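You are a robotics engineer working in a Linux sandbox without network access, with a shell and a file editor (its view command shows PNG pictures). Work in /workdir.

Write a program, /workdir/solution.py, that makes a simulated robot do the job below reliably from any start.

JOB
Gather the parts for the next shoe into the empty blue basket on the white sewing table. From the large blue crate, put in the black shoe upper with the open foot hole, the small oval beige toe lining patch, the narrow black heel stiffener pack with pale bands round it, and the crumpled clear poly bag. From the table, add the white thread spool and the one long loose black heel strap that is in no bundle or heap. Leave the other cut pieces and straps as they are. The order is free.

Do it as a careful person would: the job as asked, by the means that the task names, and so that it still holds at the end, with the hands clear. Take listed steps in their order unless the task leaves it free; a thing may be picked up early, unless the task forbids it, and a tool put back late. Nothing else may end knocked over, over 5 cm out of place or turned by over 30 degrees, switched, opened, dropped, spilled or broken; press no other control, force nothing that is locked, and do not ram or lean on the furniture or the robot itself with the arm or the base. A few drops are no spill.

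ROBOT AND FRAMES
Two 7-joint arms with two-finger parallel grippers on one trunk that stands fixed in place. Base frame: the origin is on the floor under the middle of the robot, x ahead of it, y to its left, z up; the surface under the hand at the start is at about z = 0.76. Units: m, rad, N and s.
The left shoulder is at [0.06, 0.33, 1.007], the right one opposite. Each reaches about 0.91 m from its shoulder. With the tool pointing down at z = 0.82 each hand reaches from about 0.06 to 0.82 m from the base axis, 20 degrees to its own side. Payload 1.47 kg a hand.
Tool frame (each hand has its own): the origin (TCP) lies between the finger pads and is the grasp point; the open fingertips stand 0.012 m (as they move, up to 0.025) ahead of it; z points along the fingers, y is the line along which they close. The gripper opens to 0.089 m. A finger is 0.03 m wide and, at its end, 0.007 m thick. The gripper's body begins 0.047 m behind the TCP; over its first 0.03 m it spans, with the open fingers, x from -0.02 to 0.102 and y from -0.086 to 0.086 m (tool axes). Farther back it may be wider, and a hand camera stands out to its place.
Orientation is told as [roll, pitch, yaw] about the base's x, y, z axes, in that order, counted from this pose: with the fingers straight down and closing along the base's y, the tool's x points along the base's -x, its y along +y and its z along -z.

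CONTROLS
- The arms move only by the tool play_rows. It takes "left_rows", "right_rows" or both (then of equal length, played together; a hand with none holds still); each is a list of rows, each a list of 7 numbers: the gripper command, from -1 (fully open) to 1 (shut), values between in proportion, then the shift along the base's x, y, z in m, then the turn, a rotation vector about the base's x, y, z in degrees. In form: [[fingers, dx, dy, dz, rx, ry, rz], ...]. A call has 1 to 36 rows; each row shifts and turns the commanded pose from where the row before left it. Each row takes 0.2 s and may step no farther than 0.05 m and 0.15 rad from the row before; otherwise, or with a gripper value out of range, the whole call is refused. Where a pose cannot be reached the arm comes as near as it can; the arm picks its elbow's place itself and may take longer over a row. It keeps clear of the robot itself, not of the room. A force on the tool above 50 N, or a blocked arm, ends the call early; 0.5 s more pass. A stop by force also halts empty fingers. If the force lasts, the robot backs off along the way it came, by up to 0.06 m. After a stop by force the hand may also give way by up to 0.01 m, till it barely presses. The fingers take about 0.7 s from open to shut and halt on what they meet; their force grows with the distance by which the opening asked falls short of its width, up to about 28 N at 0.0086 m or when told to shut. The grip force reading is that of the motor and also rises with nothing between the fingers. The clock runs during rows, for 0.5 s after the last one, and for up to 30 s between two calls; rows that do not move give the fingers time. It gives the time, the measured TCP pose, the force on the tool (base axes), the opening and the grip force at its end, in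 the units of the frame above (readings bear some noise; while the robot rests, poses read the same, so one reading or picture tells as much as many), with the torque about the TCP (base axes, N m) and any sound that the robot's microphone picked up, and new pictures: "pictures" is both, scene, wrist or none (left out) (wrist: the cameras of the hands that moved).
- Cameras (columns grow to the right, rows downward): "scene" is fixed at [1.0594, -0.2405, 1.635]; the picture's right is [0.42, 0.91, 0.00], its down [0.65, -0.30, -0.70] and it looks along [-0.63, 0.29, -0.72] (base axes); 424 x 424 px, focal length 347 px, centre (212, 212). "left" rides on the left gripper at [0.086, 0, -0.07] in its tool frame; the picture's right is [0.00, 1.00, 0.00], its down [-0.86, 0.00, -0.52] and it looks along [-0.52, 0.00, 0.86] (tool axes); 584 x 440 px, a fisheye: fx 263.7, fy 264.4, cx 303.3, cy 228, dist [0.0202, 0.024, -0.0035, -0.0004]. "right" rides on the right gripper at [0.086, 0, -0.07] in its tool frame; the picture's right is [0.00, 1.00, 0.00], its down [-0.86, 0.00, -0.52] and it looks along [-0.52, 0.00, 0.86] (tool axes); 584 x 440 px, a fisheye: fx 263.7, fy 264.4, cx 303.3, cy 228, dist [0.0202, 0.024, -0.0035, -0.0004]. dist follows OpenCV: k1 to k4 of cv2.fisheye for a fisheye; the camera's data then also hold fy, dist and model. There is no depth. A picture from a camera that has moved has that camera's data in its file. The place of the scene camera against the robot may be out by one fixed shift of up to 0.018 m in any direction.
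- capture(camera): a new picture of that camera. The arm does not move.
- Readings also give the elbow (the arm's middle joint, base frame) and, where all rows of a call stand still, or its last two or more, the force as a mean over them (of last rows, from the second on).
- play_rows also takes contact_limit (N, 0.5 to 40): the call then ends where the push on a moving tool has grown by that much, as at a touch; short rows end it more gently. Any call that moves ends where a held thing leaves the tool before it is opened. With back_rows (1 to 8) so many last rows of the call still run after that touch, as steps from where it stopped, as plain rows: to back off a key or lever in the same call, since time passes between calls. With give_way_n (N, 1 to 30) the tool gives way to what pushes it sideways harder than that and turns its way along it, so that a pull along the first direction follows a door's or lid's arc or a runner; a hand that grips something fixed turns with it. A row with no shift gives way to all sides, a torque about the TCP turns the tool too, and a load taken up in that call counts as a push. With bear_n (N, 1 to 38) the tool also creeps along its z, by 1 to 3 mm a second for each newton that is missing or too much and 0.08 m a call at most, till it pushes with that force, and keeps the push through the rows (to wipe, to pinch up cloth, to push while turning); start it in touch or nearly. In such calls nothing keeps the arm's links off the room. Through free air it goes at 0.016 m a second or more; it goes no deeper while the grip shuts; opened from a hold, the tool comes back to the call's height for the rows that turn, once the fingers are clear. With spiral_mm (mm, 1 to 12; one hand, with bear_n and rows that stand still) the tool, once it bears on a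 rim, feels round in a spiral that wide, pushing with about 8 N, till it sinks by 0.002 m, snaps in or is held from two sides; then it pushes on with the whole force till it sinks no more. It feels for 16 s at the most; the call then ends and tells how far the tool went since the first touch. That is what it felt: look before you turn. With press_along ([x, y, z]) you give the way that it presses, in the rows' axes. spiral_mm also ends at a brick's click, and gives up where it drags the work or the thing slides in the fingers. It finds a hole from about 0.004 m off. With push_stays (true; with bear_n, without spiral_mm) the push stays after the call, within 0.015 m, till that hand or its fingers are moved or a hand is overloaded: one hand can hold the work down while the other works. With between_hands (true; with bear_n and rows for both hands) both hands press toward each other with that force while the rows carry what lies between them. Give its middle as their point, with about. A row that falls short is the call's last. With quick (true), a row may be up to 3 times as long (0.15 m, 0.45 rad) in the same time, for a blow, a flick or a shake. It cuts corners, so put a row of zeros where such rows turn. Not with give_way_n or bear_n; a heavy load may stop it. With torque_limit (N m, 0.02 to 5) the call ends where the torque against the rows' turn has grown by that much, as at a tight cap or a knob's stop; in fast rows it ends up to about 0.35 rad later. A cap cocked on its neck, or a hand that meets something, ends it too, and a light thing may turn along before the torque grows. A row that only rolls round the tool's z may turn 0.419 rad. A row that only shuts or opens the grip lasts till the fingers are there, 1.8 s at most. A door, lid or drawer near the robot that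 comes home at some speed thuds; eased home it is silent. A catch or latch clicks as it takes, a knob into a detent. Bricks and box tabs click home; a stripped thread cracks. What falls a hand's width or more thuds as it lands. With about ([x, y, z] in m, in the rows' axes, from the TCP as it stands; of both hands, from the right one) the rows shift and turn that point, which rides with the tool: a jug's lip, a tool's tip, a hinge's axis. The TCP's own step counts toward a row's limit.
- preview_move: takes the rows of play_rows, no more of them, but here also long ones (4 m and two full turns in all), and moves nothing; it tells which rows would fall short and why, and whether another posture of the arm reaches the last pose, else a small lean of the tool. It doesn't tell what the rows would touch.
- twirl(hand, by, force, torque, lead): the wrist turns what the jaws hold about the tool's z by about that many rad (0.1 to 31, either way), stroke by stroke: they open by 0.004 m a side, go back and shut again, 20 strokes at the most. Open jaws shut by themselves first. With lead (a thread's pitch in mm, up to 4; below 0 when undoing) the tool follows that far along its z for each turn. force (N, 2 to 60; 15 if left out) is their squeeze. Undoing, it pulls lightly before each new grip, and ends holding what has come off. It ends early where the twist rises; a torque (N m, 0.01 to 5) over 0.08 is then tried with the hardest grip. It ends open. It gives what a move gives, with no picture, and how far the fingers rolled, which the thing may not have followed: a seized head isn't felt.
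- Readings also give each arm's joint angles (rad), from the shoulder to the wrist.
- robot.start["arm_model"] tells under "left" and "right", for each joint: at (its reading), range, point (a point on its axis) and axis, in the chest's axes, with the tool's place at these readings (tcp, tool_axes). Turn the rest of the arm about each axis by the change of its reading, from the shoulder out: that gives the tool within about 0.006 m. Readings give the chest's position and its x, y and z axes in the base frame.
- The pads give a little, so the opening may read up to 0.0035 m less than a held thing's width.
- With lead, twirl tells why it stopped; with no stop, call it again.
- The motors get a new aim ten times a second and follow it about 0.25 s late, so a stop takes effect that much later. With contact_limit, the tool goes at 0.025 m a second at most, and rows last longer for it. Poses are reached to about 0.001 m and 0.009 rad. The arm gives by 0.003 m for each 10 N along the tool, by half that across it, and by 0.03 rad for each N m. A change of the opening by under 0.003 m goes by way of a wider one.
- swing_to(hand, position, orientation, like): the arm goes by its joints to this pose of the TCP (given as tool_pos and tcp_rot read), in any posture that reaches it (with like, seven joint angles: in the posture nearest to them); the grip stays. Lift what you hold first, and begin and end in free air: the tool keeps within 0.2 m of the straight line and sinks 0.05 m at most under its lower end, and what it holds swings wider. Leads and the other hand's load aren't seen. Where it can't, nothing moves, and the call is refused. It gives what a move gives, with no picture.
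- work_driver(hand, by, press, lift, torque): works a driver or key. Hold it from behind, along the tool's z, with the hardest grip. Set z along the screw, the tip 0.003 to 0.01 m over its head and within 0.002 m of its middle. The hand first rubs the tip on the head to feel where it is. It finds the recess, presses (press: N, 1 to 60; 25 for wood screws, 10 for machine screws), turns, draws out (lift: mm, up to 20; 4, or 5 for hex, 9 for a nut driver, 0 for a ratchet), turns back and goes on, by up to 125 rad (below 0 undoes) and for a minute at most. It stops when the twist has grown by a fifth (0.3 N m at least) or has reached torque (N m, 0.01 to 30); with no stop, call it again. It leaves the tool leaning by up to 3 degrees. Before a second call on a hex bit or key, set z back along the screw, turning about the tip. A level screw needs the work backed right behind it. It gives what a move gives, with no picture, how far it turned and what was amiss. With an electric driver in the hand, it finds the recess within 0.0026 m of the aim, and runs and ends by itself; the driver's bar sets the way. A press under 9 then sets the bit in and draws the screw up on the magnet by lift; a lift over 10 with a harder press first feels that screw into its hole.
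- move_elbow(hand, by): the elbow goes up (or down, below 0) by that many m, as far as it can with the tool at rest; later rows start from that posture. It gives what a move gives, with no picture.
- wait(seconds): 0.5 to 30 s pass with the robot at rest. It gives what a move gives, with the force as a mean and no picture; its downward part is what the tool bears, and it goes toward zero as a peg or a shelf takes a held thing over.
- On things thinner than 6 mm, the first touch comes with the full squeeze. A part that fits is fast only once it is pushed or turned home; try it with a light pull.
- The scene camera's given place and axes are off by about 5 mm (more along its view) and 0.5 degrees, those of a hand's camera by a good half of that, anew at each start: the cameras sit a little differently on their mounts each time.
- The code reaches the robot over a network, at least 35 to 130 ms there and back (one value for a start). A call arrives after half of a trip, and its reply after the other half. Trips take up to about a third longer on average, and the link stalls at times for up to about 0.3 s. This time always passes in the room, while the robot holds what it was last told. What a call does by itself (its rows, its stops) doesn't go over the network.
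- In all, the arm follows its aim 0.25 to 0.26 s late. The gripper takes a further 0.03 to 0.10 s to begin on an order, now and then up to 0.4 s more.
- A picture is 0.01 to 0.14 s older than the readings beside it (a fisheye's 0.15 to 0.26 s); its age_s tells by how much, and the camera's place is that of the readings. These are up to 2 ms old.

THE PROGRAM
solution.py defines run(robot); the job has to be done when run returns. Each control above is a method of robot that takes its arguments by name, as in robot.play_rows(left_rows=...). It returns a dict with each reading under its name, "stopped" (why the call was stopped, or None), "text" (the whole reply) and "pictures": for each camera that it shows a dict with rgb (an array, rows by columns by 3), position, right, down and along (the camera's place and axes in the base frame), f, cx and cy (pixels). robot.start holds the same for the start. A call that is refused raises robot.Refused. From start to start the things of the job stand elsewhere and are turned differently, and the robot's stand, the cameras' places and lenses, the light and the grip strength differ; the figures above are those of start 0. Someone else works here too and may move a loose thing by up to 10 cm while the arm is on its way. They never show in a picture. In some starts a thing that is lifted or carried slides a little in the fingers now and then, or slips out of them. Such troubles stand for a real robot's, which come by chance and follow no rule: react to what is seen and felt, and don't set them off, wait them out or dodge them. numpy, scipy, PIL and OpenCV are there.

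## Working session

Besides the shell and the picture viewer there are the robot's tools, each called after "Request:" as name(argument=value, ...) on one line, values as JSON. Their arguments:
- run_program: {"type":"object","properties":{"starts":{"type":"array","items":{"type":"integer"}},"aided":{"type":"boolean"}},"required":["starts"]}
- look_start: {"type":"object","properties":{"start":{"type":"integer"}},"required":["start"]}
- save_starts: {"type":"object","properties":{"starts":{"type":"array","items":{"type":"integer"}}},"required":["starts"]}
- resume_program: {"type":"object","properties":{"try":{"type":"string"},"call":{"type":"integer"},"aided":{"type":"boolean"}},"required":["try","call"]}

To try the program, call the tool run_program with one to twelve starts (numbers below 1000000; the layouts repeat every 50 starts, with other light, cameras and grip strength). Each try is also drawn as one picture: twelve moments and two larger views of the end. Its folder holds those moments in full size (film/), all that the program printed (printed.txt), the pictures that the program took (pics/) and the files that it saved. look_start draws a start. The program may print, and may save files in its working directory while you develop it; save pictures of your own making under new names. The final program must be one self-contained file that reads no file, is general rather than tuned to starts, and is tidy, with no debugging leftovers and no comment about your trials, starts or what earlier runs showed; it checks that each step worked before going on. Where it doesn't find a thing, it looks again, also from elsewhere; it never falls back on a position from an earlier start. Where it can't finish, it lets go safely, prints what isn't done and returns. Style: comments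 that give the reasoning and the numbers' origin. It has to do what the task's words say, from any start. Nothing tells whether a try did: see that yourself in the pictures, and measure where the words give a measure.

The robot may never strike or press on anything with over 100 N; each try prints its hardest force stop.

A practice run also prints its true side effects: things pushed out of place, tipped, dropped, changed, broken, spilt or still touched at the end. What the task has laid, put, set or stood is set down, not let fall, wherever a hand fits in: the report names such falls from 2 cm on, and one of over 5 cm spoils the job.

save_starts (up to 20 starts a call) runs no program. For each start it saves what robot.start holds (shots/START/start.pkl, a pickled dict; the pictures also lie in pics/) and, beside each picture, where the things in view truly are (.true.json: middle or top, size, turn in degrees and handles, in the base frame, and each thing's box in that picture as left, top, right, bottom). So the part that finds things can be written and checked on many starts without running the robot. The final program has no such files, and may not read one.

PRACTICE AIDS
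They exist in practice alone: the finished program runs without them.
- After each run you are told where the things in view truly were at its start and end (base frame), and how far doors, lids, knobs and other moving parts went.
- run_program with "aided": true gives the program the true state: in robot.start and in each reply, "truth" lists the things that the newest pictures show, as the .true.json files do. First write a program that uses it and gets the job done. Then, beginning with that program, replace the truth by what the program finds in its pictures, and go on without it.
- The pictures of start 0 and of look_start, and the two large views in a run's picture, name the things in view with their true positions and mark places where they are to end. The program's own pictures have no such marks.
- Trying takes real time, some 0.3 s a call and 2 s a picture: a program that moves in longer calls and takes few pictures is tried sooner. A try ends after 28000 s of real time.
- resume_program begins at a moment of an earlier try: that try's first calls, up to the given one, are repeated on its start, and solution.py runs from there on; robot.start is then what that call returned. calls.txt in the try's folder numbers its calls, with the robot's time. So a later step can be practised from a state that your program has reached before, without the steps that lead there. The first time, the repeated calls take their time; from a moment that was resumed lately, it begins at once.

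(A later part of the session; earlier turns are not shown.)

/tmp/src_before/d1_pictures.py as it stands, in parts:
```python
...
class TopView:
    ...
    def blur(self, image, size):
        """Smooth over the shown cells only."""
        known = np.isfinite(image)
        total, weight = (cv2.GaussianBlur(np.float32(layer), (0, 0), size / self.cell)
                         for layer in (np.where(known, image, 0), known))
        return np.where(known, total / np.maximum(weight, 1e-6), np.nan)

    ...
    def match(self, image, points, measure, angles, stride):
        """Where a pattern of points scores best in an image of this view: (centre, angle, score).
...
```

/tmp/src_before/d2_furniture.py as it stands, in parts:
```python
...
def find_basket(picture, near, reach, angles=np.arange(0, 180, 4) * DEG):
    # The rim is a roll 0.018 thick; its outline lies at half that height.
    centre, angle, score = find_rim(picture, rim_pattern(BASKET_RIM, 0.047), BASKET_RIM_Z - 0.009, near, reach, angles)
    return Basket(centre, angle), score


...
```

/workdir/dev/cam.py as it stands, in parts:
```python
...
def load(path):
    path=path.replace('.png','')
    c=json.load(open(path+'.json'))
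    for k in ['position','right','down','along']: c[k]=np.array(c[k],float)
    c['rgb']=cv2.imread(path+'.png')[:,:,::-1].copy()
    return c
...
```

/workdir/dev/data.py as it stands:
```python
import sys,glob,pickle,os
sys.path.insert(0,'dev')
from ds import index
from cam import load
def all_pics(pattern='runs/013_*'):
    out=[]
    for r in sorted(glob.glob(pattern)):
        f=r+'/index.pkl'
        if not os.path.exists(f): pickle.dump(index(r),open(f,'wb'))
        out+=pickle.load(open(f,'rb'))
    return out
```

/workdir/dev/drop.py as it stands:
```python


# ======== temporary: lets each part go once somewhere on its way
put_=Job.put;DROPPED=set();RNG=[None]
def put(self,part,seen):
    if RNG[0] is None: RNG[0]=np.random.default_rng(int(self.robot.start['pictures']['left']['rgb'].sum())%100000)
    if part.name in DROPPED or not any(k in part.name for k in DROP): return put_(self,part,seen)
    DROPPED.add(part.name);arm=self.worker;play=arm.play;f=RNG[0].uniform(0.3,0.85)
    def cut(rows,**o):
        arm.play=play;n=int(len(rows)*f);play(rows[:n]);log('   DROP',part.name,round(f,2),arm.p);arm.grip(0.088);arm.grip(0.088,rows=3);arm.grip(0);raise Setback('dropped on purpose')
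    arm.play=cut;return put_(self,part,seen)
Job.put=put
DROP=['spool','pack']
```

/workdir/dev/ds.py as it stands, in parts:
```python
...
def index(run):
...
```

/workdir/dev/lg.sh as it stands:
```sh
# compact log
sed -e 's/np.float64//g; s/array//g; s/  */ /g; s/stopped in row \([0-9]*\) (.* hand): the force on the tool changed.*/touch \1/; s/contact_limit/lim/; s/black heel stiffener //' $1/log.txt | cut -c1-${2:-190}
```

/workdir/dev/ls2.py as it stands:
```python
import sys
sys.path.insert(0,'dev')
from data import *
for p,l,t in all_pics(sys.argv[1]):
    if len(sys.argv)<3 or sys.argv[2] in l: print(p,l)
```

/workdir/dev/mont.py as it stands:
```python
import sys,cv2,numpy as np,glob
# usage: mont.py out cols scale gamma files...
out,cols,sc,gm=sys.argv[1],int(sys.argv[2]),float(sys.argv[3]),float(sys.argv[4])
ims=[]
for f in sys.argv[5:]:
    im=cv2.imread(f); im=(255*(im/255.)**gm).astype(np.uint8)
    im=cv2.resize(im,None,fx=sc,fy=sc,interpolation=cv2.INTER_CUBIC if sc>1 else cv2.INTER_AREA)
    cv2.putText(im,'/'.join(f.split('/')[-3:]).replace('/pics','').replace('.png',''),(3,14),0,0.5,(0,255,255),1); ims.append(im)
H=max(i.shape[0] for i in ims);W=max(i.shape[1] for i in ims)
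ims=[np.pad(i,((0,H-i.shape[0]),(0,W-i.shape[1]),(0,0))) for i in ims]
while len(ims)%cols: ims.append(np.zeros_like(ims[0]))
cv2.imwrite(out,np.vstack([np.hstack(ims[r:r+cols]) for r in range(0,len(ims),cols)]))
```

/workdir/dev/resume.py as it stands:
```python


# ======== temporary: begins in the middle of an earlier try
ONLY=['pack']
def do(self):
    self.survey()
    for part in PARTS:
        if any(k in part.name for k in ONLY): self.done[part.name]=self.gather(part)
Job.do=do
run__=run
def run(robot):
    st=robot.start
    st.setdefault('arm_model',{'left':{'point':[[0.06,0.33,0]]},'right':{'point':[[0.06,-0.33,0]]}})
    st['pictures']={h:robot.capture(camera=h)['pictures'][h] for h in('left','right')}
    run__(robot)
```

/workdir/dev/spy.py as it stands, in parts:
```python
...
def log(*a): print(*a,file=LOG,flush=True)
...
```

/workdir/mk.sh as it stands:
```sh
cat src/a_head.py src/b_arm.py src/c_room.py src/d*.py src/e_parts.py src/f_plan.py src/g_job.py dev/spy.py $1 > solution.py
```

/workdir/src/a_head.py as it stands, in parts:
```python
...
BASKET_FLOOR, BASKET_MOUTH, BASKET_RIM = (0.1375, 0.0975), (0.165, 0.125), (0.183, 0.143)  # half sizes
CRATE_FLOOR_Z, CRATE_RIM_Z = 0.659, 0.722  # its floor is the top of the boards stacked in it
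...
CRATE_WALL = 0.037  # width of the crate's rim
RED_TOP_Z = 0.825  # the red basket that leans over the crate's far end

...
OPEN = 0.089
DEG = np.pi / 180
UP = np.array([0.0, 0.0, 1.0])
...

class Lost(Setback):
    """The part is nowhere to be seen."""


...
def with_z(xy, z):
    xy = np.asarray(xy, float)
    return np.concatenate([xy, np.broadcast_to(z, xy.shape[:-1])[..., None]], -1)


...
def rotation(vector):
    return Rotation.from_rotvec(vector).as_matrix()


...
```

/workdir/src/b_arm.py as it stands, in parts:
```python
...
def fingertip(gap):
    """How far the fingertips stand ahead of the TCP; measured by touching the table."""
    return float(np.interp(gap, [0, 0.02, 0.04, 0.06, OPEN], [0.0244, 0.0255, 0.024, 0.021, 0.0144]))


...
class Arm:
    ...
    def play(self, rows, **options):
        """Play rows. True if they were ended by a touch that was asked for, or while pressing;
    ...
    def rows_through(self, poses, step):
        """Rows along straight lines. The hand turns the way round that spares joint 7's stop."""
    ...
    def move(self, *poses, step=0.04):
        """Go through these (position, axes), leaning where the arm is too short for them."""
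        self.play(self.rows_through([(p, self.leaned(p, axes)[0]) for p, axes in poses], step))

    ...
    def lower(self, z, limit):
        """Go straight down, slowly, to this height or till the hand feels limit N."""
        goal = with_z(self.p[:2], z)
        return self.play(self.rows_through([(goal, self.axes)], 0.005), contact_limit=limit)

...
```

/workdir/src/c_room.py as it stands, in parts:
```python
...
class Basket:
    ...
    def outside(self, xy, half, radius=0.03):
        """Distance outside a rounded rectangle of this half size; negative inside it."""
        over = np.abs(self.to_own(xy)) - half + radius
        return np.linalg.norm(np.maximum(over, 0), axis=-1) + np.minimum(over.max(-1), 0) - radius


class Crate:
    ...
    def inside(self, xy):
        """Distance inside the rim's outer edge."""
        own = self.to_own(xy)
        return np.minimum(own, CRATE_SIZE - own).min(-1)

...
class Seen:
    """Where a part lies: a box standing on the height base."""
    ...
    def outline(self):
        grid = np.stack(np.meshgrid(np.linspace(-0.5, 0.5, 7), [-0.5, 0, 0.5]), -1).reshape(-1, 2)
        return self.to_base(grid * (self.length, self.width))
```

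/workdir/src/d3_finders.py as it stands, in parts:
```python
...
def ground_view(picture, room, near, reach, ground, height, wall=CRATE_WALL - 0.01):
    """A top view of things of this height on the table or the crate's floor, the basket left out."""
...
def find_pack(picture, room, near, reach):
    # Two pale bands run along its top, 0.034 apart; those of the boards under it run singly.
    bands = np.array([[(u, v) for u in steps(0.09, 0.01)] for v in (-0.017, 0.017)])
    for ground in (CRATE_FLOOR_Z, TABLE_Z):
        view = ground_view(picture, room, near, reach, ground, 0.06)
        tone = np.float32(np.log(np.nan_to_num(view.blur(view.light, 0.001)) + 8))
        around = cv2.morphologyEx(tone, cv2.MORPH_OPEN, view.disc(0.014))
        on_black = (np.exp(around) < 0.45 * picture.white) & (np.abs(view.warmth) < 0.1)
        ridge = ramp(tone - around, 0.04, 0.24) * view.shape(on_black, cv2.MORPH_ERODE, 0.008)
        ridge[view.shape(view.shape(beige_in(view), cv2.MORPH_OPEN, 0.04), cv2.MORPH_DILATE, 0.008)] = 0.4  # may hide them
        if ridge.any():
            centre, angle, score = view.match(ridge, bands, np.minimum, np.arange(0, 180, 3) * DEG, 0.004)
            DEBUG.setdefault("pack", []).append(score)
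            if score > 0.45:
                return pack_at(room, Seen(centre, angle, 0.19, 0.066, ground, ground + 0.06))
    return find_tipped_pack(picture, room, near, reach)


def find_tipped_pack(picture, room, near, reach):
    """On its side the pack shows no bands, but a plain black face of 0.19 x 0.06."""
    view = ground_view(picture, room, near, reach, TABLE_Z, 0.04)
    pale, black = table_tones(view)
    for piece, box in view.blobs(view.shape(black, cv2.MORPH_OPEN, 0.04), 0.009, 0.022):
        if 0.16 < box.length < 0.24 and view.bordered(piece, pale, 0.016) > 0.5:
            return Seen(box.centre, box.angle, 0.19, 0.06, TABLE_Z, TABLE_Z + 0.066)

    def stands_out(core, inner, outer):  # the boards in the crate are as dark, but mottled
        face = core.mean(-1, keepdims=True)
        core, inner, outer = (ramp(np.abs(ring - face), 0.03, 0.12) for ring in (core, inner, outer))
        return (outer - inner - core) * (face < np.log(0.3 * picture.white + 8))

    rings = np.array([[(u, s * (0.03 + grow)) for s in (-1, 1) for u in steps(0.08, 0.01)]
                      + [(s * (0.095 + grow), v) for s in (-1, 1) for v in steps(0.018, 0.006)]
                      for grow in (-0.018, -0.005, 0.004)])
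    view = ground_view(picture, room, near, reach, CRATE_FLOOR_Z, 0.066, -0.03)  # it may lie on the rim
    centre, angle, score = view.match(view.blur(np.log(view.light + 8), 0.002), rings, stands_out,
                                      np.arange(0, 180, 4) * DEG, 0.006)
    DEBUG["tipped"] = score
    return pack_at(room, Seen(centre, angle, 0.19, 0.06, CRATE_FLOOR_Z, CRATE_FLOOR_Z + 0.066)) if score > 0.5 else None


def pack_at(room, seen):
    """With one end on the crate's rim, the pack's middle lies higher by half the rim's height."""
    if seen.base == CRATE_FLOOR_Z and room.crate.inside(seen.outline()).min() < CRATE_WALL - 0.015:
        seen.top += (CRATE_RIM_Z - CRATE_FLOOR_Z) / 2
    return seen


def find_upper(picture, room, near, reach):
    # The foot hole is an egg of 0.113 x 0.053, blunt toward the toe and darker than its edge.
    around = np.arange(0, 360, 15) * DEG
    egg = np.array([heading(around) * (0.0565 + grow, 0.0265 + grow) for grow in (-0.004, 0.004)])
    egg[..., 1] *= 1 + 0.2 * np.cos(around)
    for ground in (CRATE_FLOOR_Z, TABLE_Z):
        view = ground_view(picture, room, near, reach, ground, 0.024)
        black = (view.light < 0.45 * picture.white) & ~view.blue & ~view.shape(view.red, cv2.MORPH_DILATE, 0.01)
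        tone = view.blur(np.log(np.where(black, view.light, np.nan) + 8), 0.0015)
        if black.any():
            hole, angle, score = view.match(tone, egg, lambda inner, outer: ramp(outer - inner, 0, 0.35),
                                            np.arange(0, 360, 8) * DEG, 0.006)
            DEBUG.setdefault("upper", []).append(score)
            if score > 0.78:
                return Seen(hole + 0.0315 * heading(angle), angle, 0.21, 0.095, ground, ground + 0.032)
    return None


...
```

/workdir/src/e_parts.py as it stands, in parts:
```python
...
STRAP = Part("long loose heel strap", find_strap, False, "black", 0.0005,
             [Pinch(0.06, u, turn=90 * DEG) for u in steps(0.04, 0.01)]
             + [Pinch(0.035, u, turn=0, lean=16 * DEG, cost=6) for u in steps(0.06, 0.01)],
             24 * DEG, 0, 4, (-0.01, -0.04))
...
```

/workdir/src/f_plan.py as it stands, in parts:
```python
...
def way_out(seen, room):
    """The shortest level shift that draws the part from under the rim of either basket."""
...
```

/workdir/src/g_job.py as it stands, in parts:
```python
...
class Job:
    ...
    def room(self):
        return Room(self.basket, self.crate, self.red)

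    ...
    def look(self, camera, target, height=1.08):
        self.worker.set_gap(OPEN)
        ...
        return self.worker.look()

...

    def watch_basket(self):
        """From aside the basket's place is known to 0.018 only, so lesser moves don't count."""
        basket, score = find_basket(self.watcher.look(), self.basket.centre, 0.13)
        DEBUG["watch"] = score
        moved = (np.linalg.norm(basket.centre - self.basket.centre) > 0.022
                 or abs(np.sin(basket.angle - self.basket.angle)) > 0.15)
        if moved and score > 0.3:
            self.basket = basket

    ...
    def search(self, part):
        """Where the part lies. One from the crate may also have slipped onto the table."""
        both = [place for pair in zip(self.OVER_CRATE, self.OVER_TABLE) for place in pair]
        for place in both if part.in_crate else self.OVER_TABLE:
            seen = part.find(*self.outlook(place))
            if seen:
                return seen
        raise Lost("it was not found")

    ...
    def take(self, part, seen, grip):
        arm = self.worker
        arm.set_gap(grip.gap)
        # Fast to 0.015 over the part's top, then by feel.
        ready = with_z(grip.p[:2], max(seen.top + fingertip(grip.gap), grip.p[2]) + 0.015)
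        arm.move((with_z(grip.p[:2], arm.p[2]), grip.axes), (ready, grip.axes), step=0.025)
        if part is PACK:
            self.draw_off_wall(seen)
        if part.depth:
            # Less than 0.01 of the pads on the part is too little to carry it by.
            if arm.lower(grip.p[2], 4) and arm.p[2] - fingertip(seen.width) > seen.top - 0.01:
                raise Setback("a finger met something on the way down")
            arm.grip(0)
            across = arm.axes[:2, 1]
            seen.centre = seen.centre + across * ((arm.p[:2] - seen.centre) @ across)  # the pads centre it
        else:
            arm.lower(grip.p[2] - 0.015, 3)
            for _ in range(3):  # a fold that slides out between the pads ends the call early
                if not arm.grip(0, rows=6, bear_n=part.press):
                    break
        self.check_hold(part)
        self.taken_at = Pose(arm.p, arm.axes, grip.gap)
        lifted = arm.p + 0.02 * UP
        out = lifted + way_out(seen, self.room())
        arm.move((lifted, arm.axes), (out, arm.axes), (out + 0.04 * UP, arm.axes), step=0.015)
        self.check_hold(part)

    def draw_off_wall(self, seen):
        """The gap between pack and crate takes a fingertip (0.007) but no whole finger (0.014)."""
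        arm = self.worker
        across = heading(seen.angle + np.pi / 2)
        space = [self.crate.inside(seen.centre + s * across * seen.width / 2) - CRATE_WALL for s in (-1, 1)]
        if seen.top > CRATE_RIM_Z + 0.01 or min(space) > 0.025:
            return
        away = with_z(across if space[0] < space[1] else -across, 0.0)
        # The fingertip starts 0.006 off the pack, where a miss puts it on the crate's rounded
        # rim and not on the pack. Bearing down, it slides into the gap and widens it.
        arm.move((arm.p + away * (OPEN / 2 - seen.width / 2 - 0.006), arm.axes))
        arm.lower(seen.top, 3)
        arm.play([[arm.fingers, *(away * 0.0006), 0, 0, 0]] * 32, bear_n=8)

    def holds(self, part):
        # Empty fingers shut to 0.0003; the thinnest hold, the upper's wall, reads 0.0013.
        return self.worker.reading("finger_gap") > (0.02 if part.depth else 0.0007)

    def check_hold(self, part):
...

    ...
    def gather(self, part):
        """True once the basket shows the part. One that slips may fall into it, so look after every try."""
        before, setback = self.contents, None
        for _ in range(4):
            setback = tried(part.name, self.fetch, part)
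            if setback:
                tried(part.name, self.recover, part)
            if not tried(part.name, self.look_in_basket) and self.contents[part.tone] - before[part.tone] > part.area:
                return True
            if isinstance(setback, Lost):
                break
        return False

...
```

View /workdir/runs/024_start66/film.png

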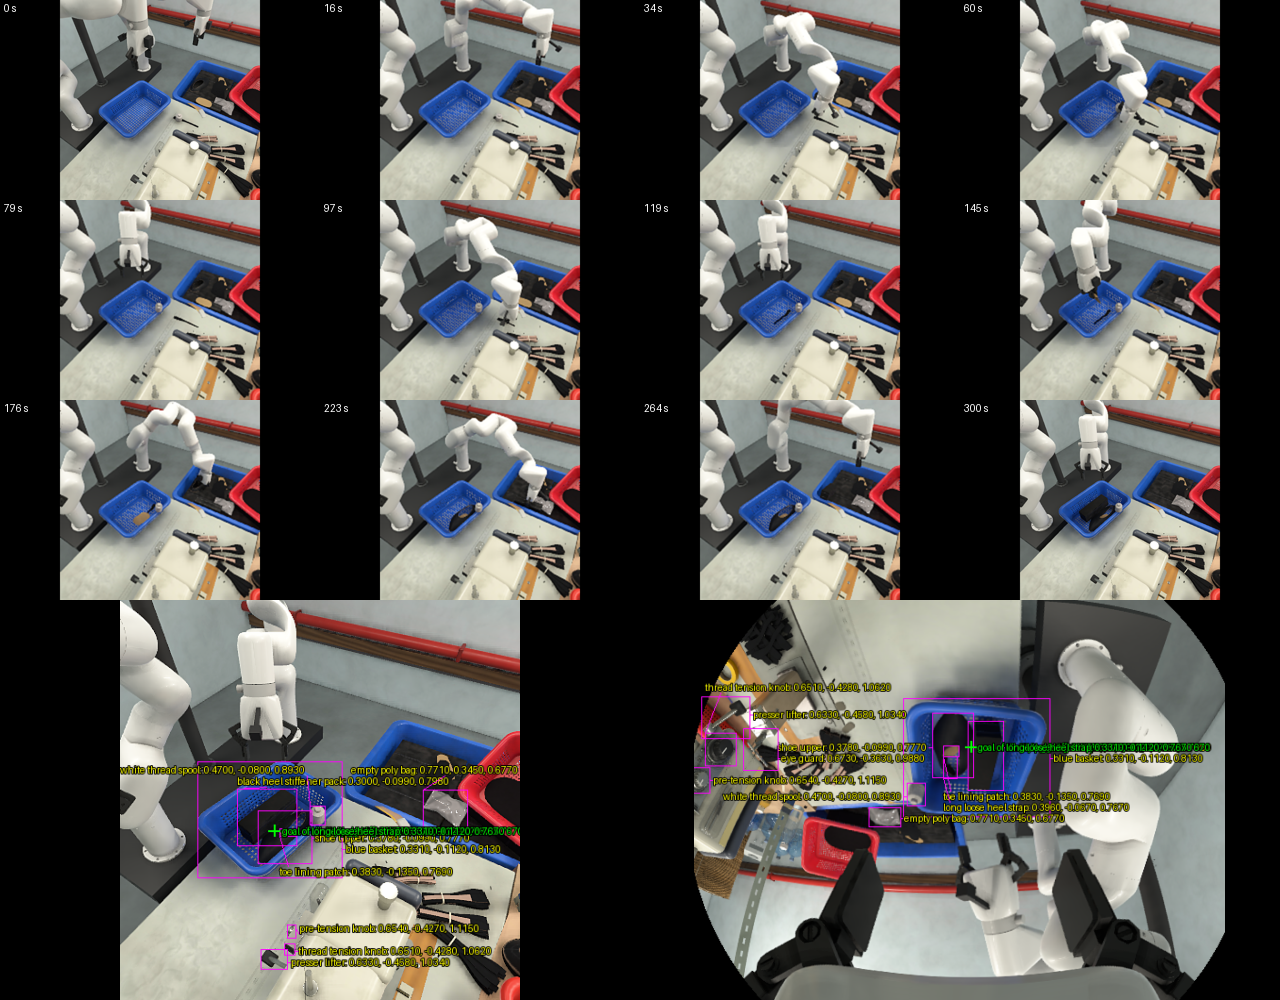

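```bash
cd /workdir && python3 - <<'EOF'
def sub(f,a,b):
    s=open(f).read(); assert s.count(a)==1,(f,a,s.count(a)); open(f,'w').write(s.replace(a,b))
def cut(f,a,b,new=''):
    s=open(f).read(); i=s.index(a); j=s.index(b,i); open(f,'w').write(s[:i]+new+s[j:])
cut('src/g_job.py','        # The fingertip starts 0.006 off','    def holds','''        # The fingertip starts 0.006 off the pack, where a miss puts it on the crate's rounded rim
        # and not on the pack. Tilted toward the wall and bearing down, it hooks the pack's edge.
        upright, tilted = arm.axes, rotation(np.cross(UP, away) * 20 * DEG) @ arm.axes
        tip = np.array([0, -np.sign(away @ upright[:, 1]) * OPEN / 2, fingertip(OPEN)])  # in tool axes
        edge = arm.p + upright @ (0, 0, fingertip(OPEN)) - away * (seen.width / 2 + 0.006)
        arm.move((edge - tilted @ tip, tilted))
        arm.lower(arm.p[2] - 0.03, 3)
        arm.play([[arm.fingers, *(away * 0.0006), 0, 0, 0]] * 32, bear_n=5)
        edge = arm.p + arm.axes @ tip
        arm.move((with_z(edge[:2], max(edge[2], seen.top - 0.015)) - upright @ tip, upright))

''')
cut('src/d3_finders.py','    view = ground_view(picture, room, near, reach, CRATE_FLOOR_Z, 0.066, -0.03)','def pack_at','''    fits = []
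    for height in (0.066, 0.066 + ON_RIM):
        view = ground_view(picture, room, near, reach, CRATE_FLOOR_Z, height, -0.03)
        tone = view.blur(np.log(view.light + 8), 0.002)
        fits.append((*view.match(tone, rings, stands_out, np.arange(0, 180, 4) * DEG, 0.006), view.z))
    centre, angle, score, top = max(fits, key=lambda fit: fit[2])
    DEBUG["tipped"] = [fit[2] for fit in fits]
    return Seen(centre, angle, 0.19, 0.06, CRATE_FLOOR_Z, top) if score > 0.5 else None


''')
cut('src/d3_finders.py','def pack_at','def find_upper')
sub('src/d3_finders.py','''                return pack_at(room, Seen(centre, angle, 0.19, 0.066, ground, ground + 0.06))
''','''                seen = Seen(centre, angle, 0.19, 0.066, ground, ground + 0.06)
                if ground == CRATE_FLOOR_Z and room.crate.inside(seen.outline()).min() < CRATE_WALL - 0.015:
                    seen.top += ON_RIM
                return seen
''')
sub('src/a_head.py','RED_TOP_Z =','ON_RIM = (CRATE_RIM_Z - CRATE_FLOOR_Z) / 2  # by which a thing\'s middle is raised with one end on that rim\nRED_TOP_Z =')
EOF
sh mk.sh dev/resume.py
```

```text
(no output)
```

Request:
resume_program(try="019_start58", call=108)

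```text
start 58: the program ran to its end; ended at 292 s after 32 calls; force stops 0; side effects: none; picture: runs/026_start58/film.png
truly, at the start (base frame, m): shoe upper middle [0.536, 0.554, 0.674]; blue basket middle [0.363, 0.086, 0.813], turned -12.0 degrees; toe lining patch middle [0.648, 0.344, 0.719]; black heel stiffener pack middle [0.679, 0.347, 0.689], turned -90.0 degrees; empty poly bag middle [0.78, 0.43, 0.676]; white thread spool middle [0.693, 0.126, 0.786], turned -2.0 degrees; long loose heel strap middle [0.616, 0.096, 0.761]; eye guard middle [0.673, -0.262, 0.988], turned to 0.0 degrees (shut 0.0, open 80.0); needle bar middle [0.722, -0.262, 1.016], slid to 0.0 (shut 0.0, open 0.032); thread tension knob middle [0.651, -0.328, 1.062], turned to 0.0 degrees (shut -60.0, open 60.0); pre-tension knob middle [0.654, -0.327, 1.115], turned to 0.0 degrees (shut -60.0, open 60.0); pink-lined heel strap middle [0.732, 0.031, 0.778]; presser bar middle [0.738, -0.254, 0.994], slid to -0.0 (shut 0.0, open 0.013); pink-lined heel strap middle [0.732, 0.049, 0.773]; banded heel strap middle [0.72, -0.043, 0.773]; pink-lined heel strap middle [0.735, 0.047, 0.776]
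truly, at the end (base frame, m): shoe upper middle [0.372, 0.042, 0.776]; blue basket middle [0.363, 0.086, 0.813], turned -12.0 degrees; toe lining patch middle [0.353, 0.033, 0.771]; black heel stiffener pack middle [0.334, 0.128, 0.795], turned -100.0 degrees; empty poly bag middle [0.769, 0.447, 0.677]; white thread spool middle [0.47, 0.108, 0.79], turned 155.0 degrees; pre-tension knob middle [0.654, -0.327, 1.115], turned to 0.0 degrees (shut -60.0, open 60.0); presser lifter middle [0.633, -0.358, 1.034], turned to -0.0 degrees (shut 0.0, open 60.0); thread tension knob middle [0.651, -0.328, 1.062], turned to 0.0 degrees (shut -60.0, open 60.0); strap snippet middle [0.646, -0.028, 0.761]; eye guard middle [0.673, -0.262, 0.988], turned to 0.0 degrees (shut 0.0, open 80.0)
truly, parts that move: eye guard turns from 0 (shut) to 80 (open) degrees: 0 at the start, 0 to 0 on the way, 0 at the end; needle bar slides from 0 (shut) to 32 (open) mm: 0 at the start, 0 to 0 on the way, 0 at the end; thread tension knob turns from -60 (shut) to 60 (open) degrees: 0 at the start, 0 to 0 on the way, 0 at the end; pre-tension knob turns from -60 (shut) to 60 (open) degrees: 0 at the start, 0 to 0 on the way, 0 at the end; presser bar slides from 0 (shut) to 13 (open) mm: -0 at the start, -0 to -0 on the way, -0 at the end; presser lifter turns from 0 (shut) to 60 (open) degrees: -0 at the start, -0 to -0 on the way, -0 at the end
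Not seen in the basket: white thread spool, long loose heel strap, toe lining patch, shoe upper, empty poly bag
wall 92
```

```bash
cd /workdir && sh dev/lg.sh runs/026_start58 170 | sed 's/ q \[.*\]//' | sed -n '20,40p'; cat runs/013_start53/printed.txt; ls runs/01[456]_start53/ | head -30; tail -5 runs/013_start53/calls.txt
```

```text
13 258.8 play l 1 {'pictures': 'wrist'} [0.636 0.3454 0.8296] [ -0. 0. 179.] F [-0.1, -0.1, 0.4] gap 0.0884 0.0 
 FIND pack (([0.6419, 0.3444]), 179, 0.19, 0.066, 0.659, False) {'pack': [1.0]} true None
14 261.1 play l 5 [0.6407 0.3447 0.751 ] [ -0. 0. 179.] F [0.4, 0.3, -0.1] gap 0.0884 0.1 
15 262.4 play l 3 [0.6424 0.3531 0.7341] [ 20. -0. 179.] F [0.8, -0.2, 0.5] gap 0.0884 0.1 
16 264.0 play l 6 {'lim': 3} [0.6425 0.353 0.7151] [ 20. -0. 179.] F [-0.3, 1.3, 0.4] gap 0.0884 0.4 touch 5
17 271.0 play l 32 {'bear_n': 5} [0.6419 0.3645 0.6968] [ 20. -0. 179.] F [-0.4, -3.5, 3.6] gap 0.089 1.2 
18 272.4 play l 3 [0.6411 0.3638 0.718 ] [ -0. 0. 179.] F [0.6, 0.0, -0.1] gap 0.0885 0.0 
19 273.4 play l 2 {'lim': 4} [0.6418 0.3642 0.7075] [ -0. 0. 179.] F [-0.2, -0.3, -0.3] gap 0.0885 0.1 
20 275.1 play l 1 [0.6421 0.3629 0.7088] [ -0. 0. 179.] F [1.1, -2.5, 0.9] gap 0.0651 20.0 
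21 276.7 play l 5 [0.6424 0.3633 0.7676] [ -0. 0. 179.] F [-0.2, -0.1, -3.8] gap 0.0651 19.5 
22 280.6 play l 15 [0.3338 0.1271 0.9423] [ -0. 0. 169.] F [-0.8, -0.3, -3.0] gap 0.0651 19.3 
== watch_basket watch
23 281.4 play r 1 {'pictures': 'wrist'} [ 0.313 -0.3408 1.2352] [ 0. -32. 83.] F [0.6, -0.4, -0.3] gap 0.0887 0.0 
 BASKET [0.3644 0.0843] 169.2 {'watch': 0.44} true None {'black': 0.012, 'beige': 0.0031, 'pale': 0.0018}
24 283.1 play l 4 [0.3358 0.1264 0.8491] [ -0. 0. 169.] F [0.5, -0.2, -3.3] gap 0.0651 19.8 
25 285.5 play l 17 {'lim': 4} [0.3356 0.1271 0.8152] [ -0. 0. 169.] F [-0.1, 0.7, -2.0] gap 0.0651 20.0 touch 9
26 287.0 play l 4 [0.3356 0.1271 0.8152] [ -0. 0. 169.] F [-0.2, -0.8, -0.8] gap 0.0801 0.0 
27 288.9 play l 6 [0.3365 0.1253 0.8902] [ -0. 0. 169.] F [-0.9, 1.2, -0.2] gap 0.0793 0.1 
== look_in_basket check
28 290.1 play l 3 [0.3367 0.1244 0.9979] [ -0. 0. 169.] F [0.4, -0.5, -0.7] gap 0.0888 0.1 
29 291.3 swin l 0 [0.3298 0.1122 1.0336] [ 0. 22. 141.] F [0.4, 0.6, 0.1] gap 0.0888 0.0 
long loose heel strap: stopped in row 10 (right hand): the force on the tool passed its limit at 82 N (the readings are from after the stop); the commanded pose is now the measured one
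long loose heel strap: no arm can take it from there to the basket
long loose heel strap: no arm can take it from there to the basket
empty poly bag: stopped in row 1 (left hand): the held thing left the tool; the commanded pose is now the measured one
empty poly bag: the fingers are empty
Not in the basket: long loose heel strap
wall 1475
runs/014_start53/:
calls.txt
film
film.png
log.txt
printed.txt
solution.py
truth.jsonl

runs/015_start53/:
calls.txt
film
film.png
log.txt
pics
printed.txt
solution.py
truth.jsonl

runs/016_start53/:
calls.txt
film
film.png
log.txt
pics
printed.txt
solution.py
truth.jsonl
165 355.6 s play_rows
166 357.4 s play_rows
167 359.2 s play_rows
168 361.5 s play_rows
169 363.1 s play_rows
```

```bash
cd /workdir && ls runs/015_start53/pics runs/016_start53/pics | grep png | tr '\n' ' '; cat runs/01[456]_start53/printed.txt | cut -c1-250; python3 dev/ls2.py runs/013_start53 strap; python3 - <<'EOF'
import json,glob
for f in glob.glob('/workdir/shots/3/pics/*scene.true.json'):
    d=json.load(open(f))
    for t in (d if isinstance(d,list) else d['things']):
        if t['name'] in('long loose heel strap','blue basket','white thread spool'): print({k:v for k,v in t.items() if k!='box'})
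EOF
```

```text
057_right.png 061_right.png 062_left.png 056_right.png Traceback (most recent call last):
  File "<frozen runpy>", line 203, in _run_module_as_main
  File "<frozen runpy>", line 88, in _run_code
  File "solution.py", line 741, in run
    L.travel(np.array([0.41,-0.02,0.83]),tool_axes(yaw),1.0)
    ~~~~~~~~^^^^^^^^^^^^^^^^^^^^^^^^^^^^^^^^^^^^^^^^^^^^^^^^
  File "solution.py", line 193, in travel
    self.swing(with_z(p[:2], max(p[2], SWING_Z)), axes)
    ~~~~~~~~~~^^^^^^^^^^^^^^^^^^^^^^^^^^^^^^^^^^^^^^^^^
  File "solution.py", line 206, in swing
    self.swing_once(p, axes)
    ~~~~~~~~~~~~~~~^^^^^^^^^
  File "solution.py", line 212, in swing_once
    self.reply = self.robot.swing_to(
                 ~~~~~~~~~~~~~~~~~~~^
        hand=self.name, position=p.tolist(), like=[float(q) for q in like],
        ^^^^^^^^^^^^^^^^^^^^^^^^^^^^^^^^^^^^^^^^^^^^^^^^^^^^^^^^^^^^^^^^^^^
        orientation=Rotation.from_matrix(axes @ DOWN).as_euler("xyz").tolist())
        ^^^^^^^^^^^^^^^^^^^^^^^^^^^^^^^^^^^^^^^^^^^^^^^^^^^^^^^^^^^^^^^^^^^^^^^
  File "solution.py", line 685, in f
    o=getattr(s.r,n)(**k);s.note(o)
           ~~~~~~~~~~~~^^
Refused: it found no way there; nothing moved
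left [ 0.3863 -0.0065  0.7886] [-3.0, 3.6, 12.6]
[0.733, -0.0471, 0.787] [0.4, -0.5, 0.5] 0.007 L [-1.9, 1.6, 11.1]
[0.7387, -0.0465, 0.7888] [-2.8, -0.6, 0.4] 0.007 L [-0.6, 1.0, 11.8]
[0.744, -0.0464, 0.7893] [-5.1, -0.1, -0.1] 0.007 L [2.5, 1.6, 11.3]
[0.7487, -0.0444, 0.789] [-7.4, 1.1, 0.3] 0.007 L [4.4, 1.5, 13.0]
[0.7548, -0.0442, 0.7881] [-9.6, 1.0, 0.3] 0.007 L [6.0, -0.1, 10.9]
[0.7605, -0.0434, 0.788] [-10.3, 0.6, 0.8] 0.007 L [6.2, -0.1, 11.3]
[0.7661, -0.0431, 0.7878] [-10.2, 0.3, 0.9] 0.007 L [5.6, -1.1, 10.3]
[0.771, -0.0429, 0.7883] [-8.9, 2.0, 1.5] 0.007 L [5.8, -1.0, 11.5]
[[0.791, -0.042, 0.763], [0.788, -0.034, 0.764], [0.626, -0.032, 0.775], [0.627, -0.047, 0.776]] 0.776 [0.5, -0.05, 0.813]
[[0.82, -0.045, 0.779], [0.817, -0.036, 0.78], [0.661, -0.049, 0.78], [0.663, -0.064, 0.788]] 0.788 [0.532, -0.05, 0.813] 0.0066
left [ 0.3883 -0.0091  0.7882] [-7.1, 6.5, 34.9]
[0.7333, -0.0475, 0.7876] [0.4, 0.6, -0.5] 0.007 L [-5.6, 5.0, 34.4]
[0.7394, -0.0465, 0.7899] [-2.2, 0.1, 0.6] 0.007 L [-5.4, 4.6, 33.2]
[0.7432, -0.0459, 0.789] [-6.9, -0.5, 0.7] 0.007 L [-2.1, 3.1, 32.9]
[0.7475, -0.0454, 0.7879] [-9.3, -0.6, 0.0] 0.007 L [-0.1, 1.5, 32.6]
[0.7527, -0.0445, 0.7876] [-12.3, -0.5, 0.4] 0.007 L [3.0, 1.7, 34.7]
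[0.7574, -0.0427, 0.7877] [-17.7, -0.3, 4.0] 0.007 L [9.0, 0.4, 32.2]
stopped in row 2 (right hand): the held thing left the tool; the commanded pose is now the measured one
[[0.764, -0.046, 0.761], [0.765, -0.036, 0.761], [0.607, -0.034, 0.767], [0.607, -0.051, 0.767]] 0.767 [0.482, -0.061, 0.813]
Traceback (most recent call last):
  File "solution.py", line 751, in run
    L.move((L.p+0.15*UP,L.axes),step=0.02)
    ~~~~~~^^^^^^^^^^^^^^^^^^^^^^^^^^^^^^^^
  File "solution.py", line 188, in move
    self.play(self.rows_through([(p, self.leaned(p, axes)[0]) for p, axes in poses], step))
    ~~~~~~~~~^^^^^^^^^^^^^^^^^^^^^^^^^^^^^^^^^^^^^^^^^^^^^^^^^^^^^^^^^^^^^^^^^^^^^^^^^^^^^^
  File "solution.py", line 163, in play
    raise Setback(stopped or "a pose was out of reach")
<run_path>.Setback: stopped in row 2 (left hand): the held thing left the tool; the commanded pose is now the measured one
runs/013_start53/pics/027_left.png search long loose heel strap
runs/013_start53/pics/035_right.png close long loose heel strap
runs/013_start53/pics/055_right.png check long loose heel strap
runs/013_start53/pics/057_right.png search long loose heel strap
runs/013_start53/pics/060_right.png close long loose heel strap
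runs/013_start53/pics/073_right.png check long loose heel strap
runs/013_start53/pics/075_right.png search long loose heel strap
runs/013_start53/pics/079_right.png check long loose heel strap
runs/013_start53/pics/082_right.png search long loose heel strap
runs/013_start53/pics/085_right.png check long loose heel strap
{'name': 'blue basket', 'centre': [0.464, -0.059, 0.813], 'size': [0.36, 0.28, 0.107], 'yaw': -3.0, 'tilt': 0, 'foot_top_z': [0.76, 0.867]}
{'name': 'white thread spool', 'centre': [0.766, -0.023, 0.786], 'size': [0.041, 0.041, 0.052], 'yaw': -13.0, 'tilt': 0, 'foot_top_z': [0.76, 0.812]}
{'name': 'long loose heel strap', 'centre': [0.666, -0.054, 0.762], 'corners': [[0.746, -0.051, 0.761], [0.745, -0.042, 0.761], [0.586, -0.056, 0.767], [0.588, -0.073, 0.767]], 'top_z': 0.767}
```

```bash
cd /workdir && ls runs/016_start53/pics/ runs/015_start53/pics/ | tr '\n' ' '; python3 dev/mont.py viz/m.png 2 1.0 0.8 runs/013_start53/pics/027_left.png runs/013_start53/pics/035_right.png runs/015_start53/pics/061_right.png runs/015_start53/pics/062_left.png; python3 - <<'EOF'
import json,glob,numpy as np
for k in range(35):
    f=glob.glob(f'/workdir/shots/{k}/pics/*scene.true.json')[0]
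    d=json.load(open(f));T={t['name']:t for t in (d if isinstance(d,list) else d['things'])}
    b=T['blue basket'];s=T.get('long loose heel strap')
    if not s: print(k,'no strap');continue
    a=np.radians(b['yaw']);R=np.array([[np.cos(a),-np.sin(a)],[np.sin(a),np.cos(a)]])
    own=(np.array(s['corners'])[:,:2]-b['centre'][:2])@R
    over=np.abs(own)-(0.1375,0.0975)+0.03;o=np.linalg.norm(np.maximum(over,0),axis=-1)+np.minimum(over.max(-1),0)-0.03
    if o.min()<0.06: print(k,b['centre'][:2],b['yaw'],'outside floor by',o.round(3),s['top_z'])
EOF
```

```text
runs/015_start53/pics/: 057_right.json 057_right.png 061_right.json 061_right.png 062_left.json 062_left.png  runs/016_start53/pics/: 056_right.json 056_right.png 2 [0.359, -0.079] 7.0 outside floor by [0.2   0.201 0.041 0.041] 0.761
3 [0.464, -0.059] -3.0 outside floor by [ 0.144  0.142 -0.016 -0.013] 0.767
4 [0.43, -0.05] -90.0 outside floor by [0.218 0.219 0.058 0.06 ] 0.761
5 [0.431, -0.204] 2.0 outside floor by [0.195 0.199 0.062 0.049] 0.761
8 [0.363, 0.086] -12.0 outside floor by [0.186 0.185 0.03  0.035] 0.761
10 [0.457, -0.132] 91.0 outside floor by [0.158 0.162 0.039 0.023] 0.761
12 [0.359, -0.067] -103.0 outside floor by [0.218 0.22  0.06  0.059] 0.761
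22 [0.401, 0.002] -2.0 outside floor by [0.206 0.204 0.046 0.047] 0.761
```

View /workdir/viz/m.png

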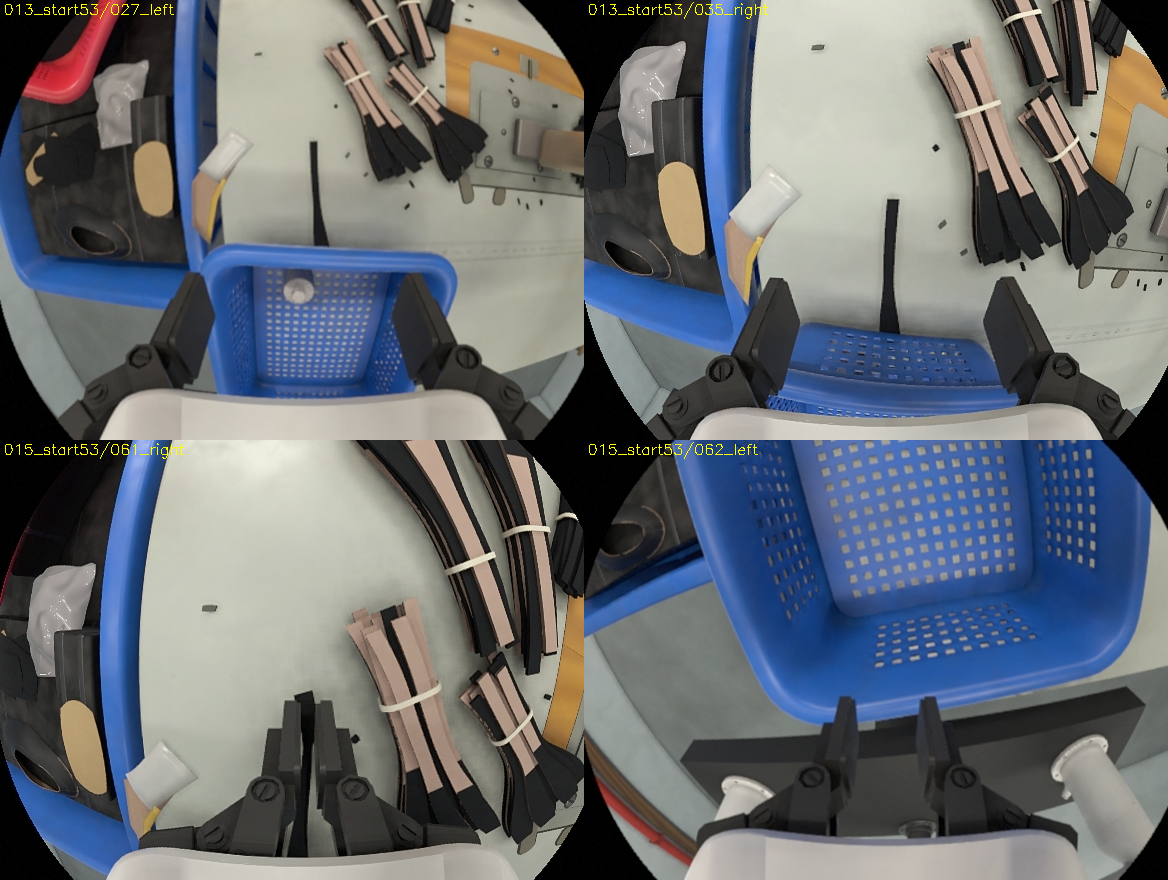

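```bash
cd /workdir && python3 - <<'EOF'
def sub(f,a,b):
    s=open(f).read(); assert s.count(a)==1,(f,a,s.count(a)); open(f,'w').write(s.replace(a,b))
sub('src/a_head.py','''class Lost(Setback):
    """The part is nowhere to be seen."""''','''class DeadEnd(Setback):
    """Trying again right away would not help."""''')
f='src/g_job.py'
sub(f,'raise Lost("it was not found")','raise DeadEnd("it was not found")')
sub(f,'isinstance(setback, Lost)','isinstance(setback, DeadEnd)')
sub(f,'''        out = lifted + way_out(seen, self.room())
        arm.move((lifted, arm.axes), (out, arm.axes), (out + 0.04 * UP, arm.axes), step=0.015)
        self.check_hold(part)
''','''        out = lifted + way_out(seen, self.room())
        if part is STRAP and self.basket.outside(seen.outline(), BASKET_FLOOR).min() < 0:
            self.trial_pull(out)
        arm.move((lifted, arm.axes), (out, arm.axes), (out + 0.04 * UP, arm.axes), step=0.015)
        self.check_hold(part)

    def trial_pull(self, toward):
        """A strap that runs in under the basket may be caught in it; then the basket comes along."""
        arm = self.worker
        before = self.basket_from_aside()[0]
        arm.play(arm.rows_through([(toward, arm.axes)], 0.005)[:6])
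        if np.linalg.norm(self.basket_from_aside()[0].centre - before.centre) > 0.008:
            raise DeadEnd("it is caught in the basket")
''')
sub(f,'''    def watch_basket(self):
        """From aside the basket's place is known to 0.018 only, so lesser moves don't count."""
        basket, score = find_basket(self.watcher.look(), self.basket.centre, 0.13)
''','''    def basket_from_aside(self):
        return find_basket(self.watcher.look(), self.basket.centre, 0.13)

    def watch_basket(self):
        """From aside the basket's place is known to 0.018 only, so lesser moves don't count."""
        basket, score = self.basket_from_aside()
''')
EOF
sed -i "s/^DROP=.*/DROP=['strap','patch','upper','bag']/" dev/drop.py; sh mk.sh dev/drop.py;  timeout 500 python3 dev/smoke.py runs/018_start55 2>&1 | tail -4
```

```text
shoe upper: its place in the basket is out of reach
empty poly bag: dropped on purpose
Not seen in the basket: long loose heel strap, shoe upper, black heel stiffener pack, empty poly bag
wall 56
```

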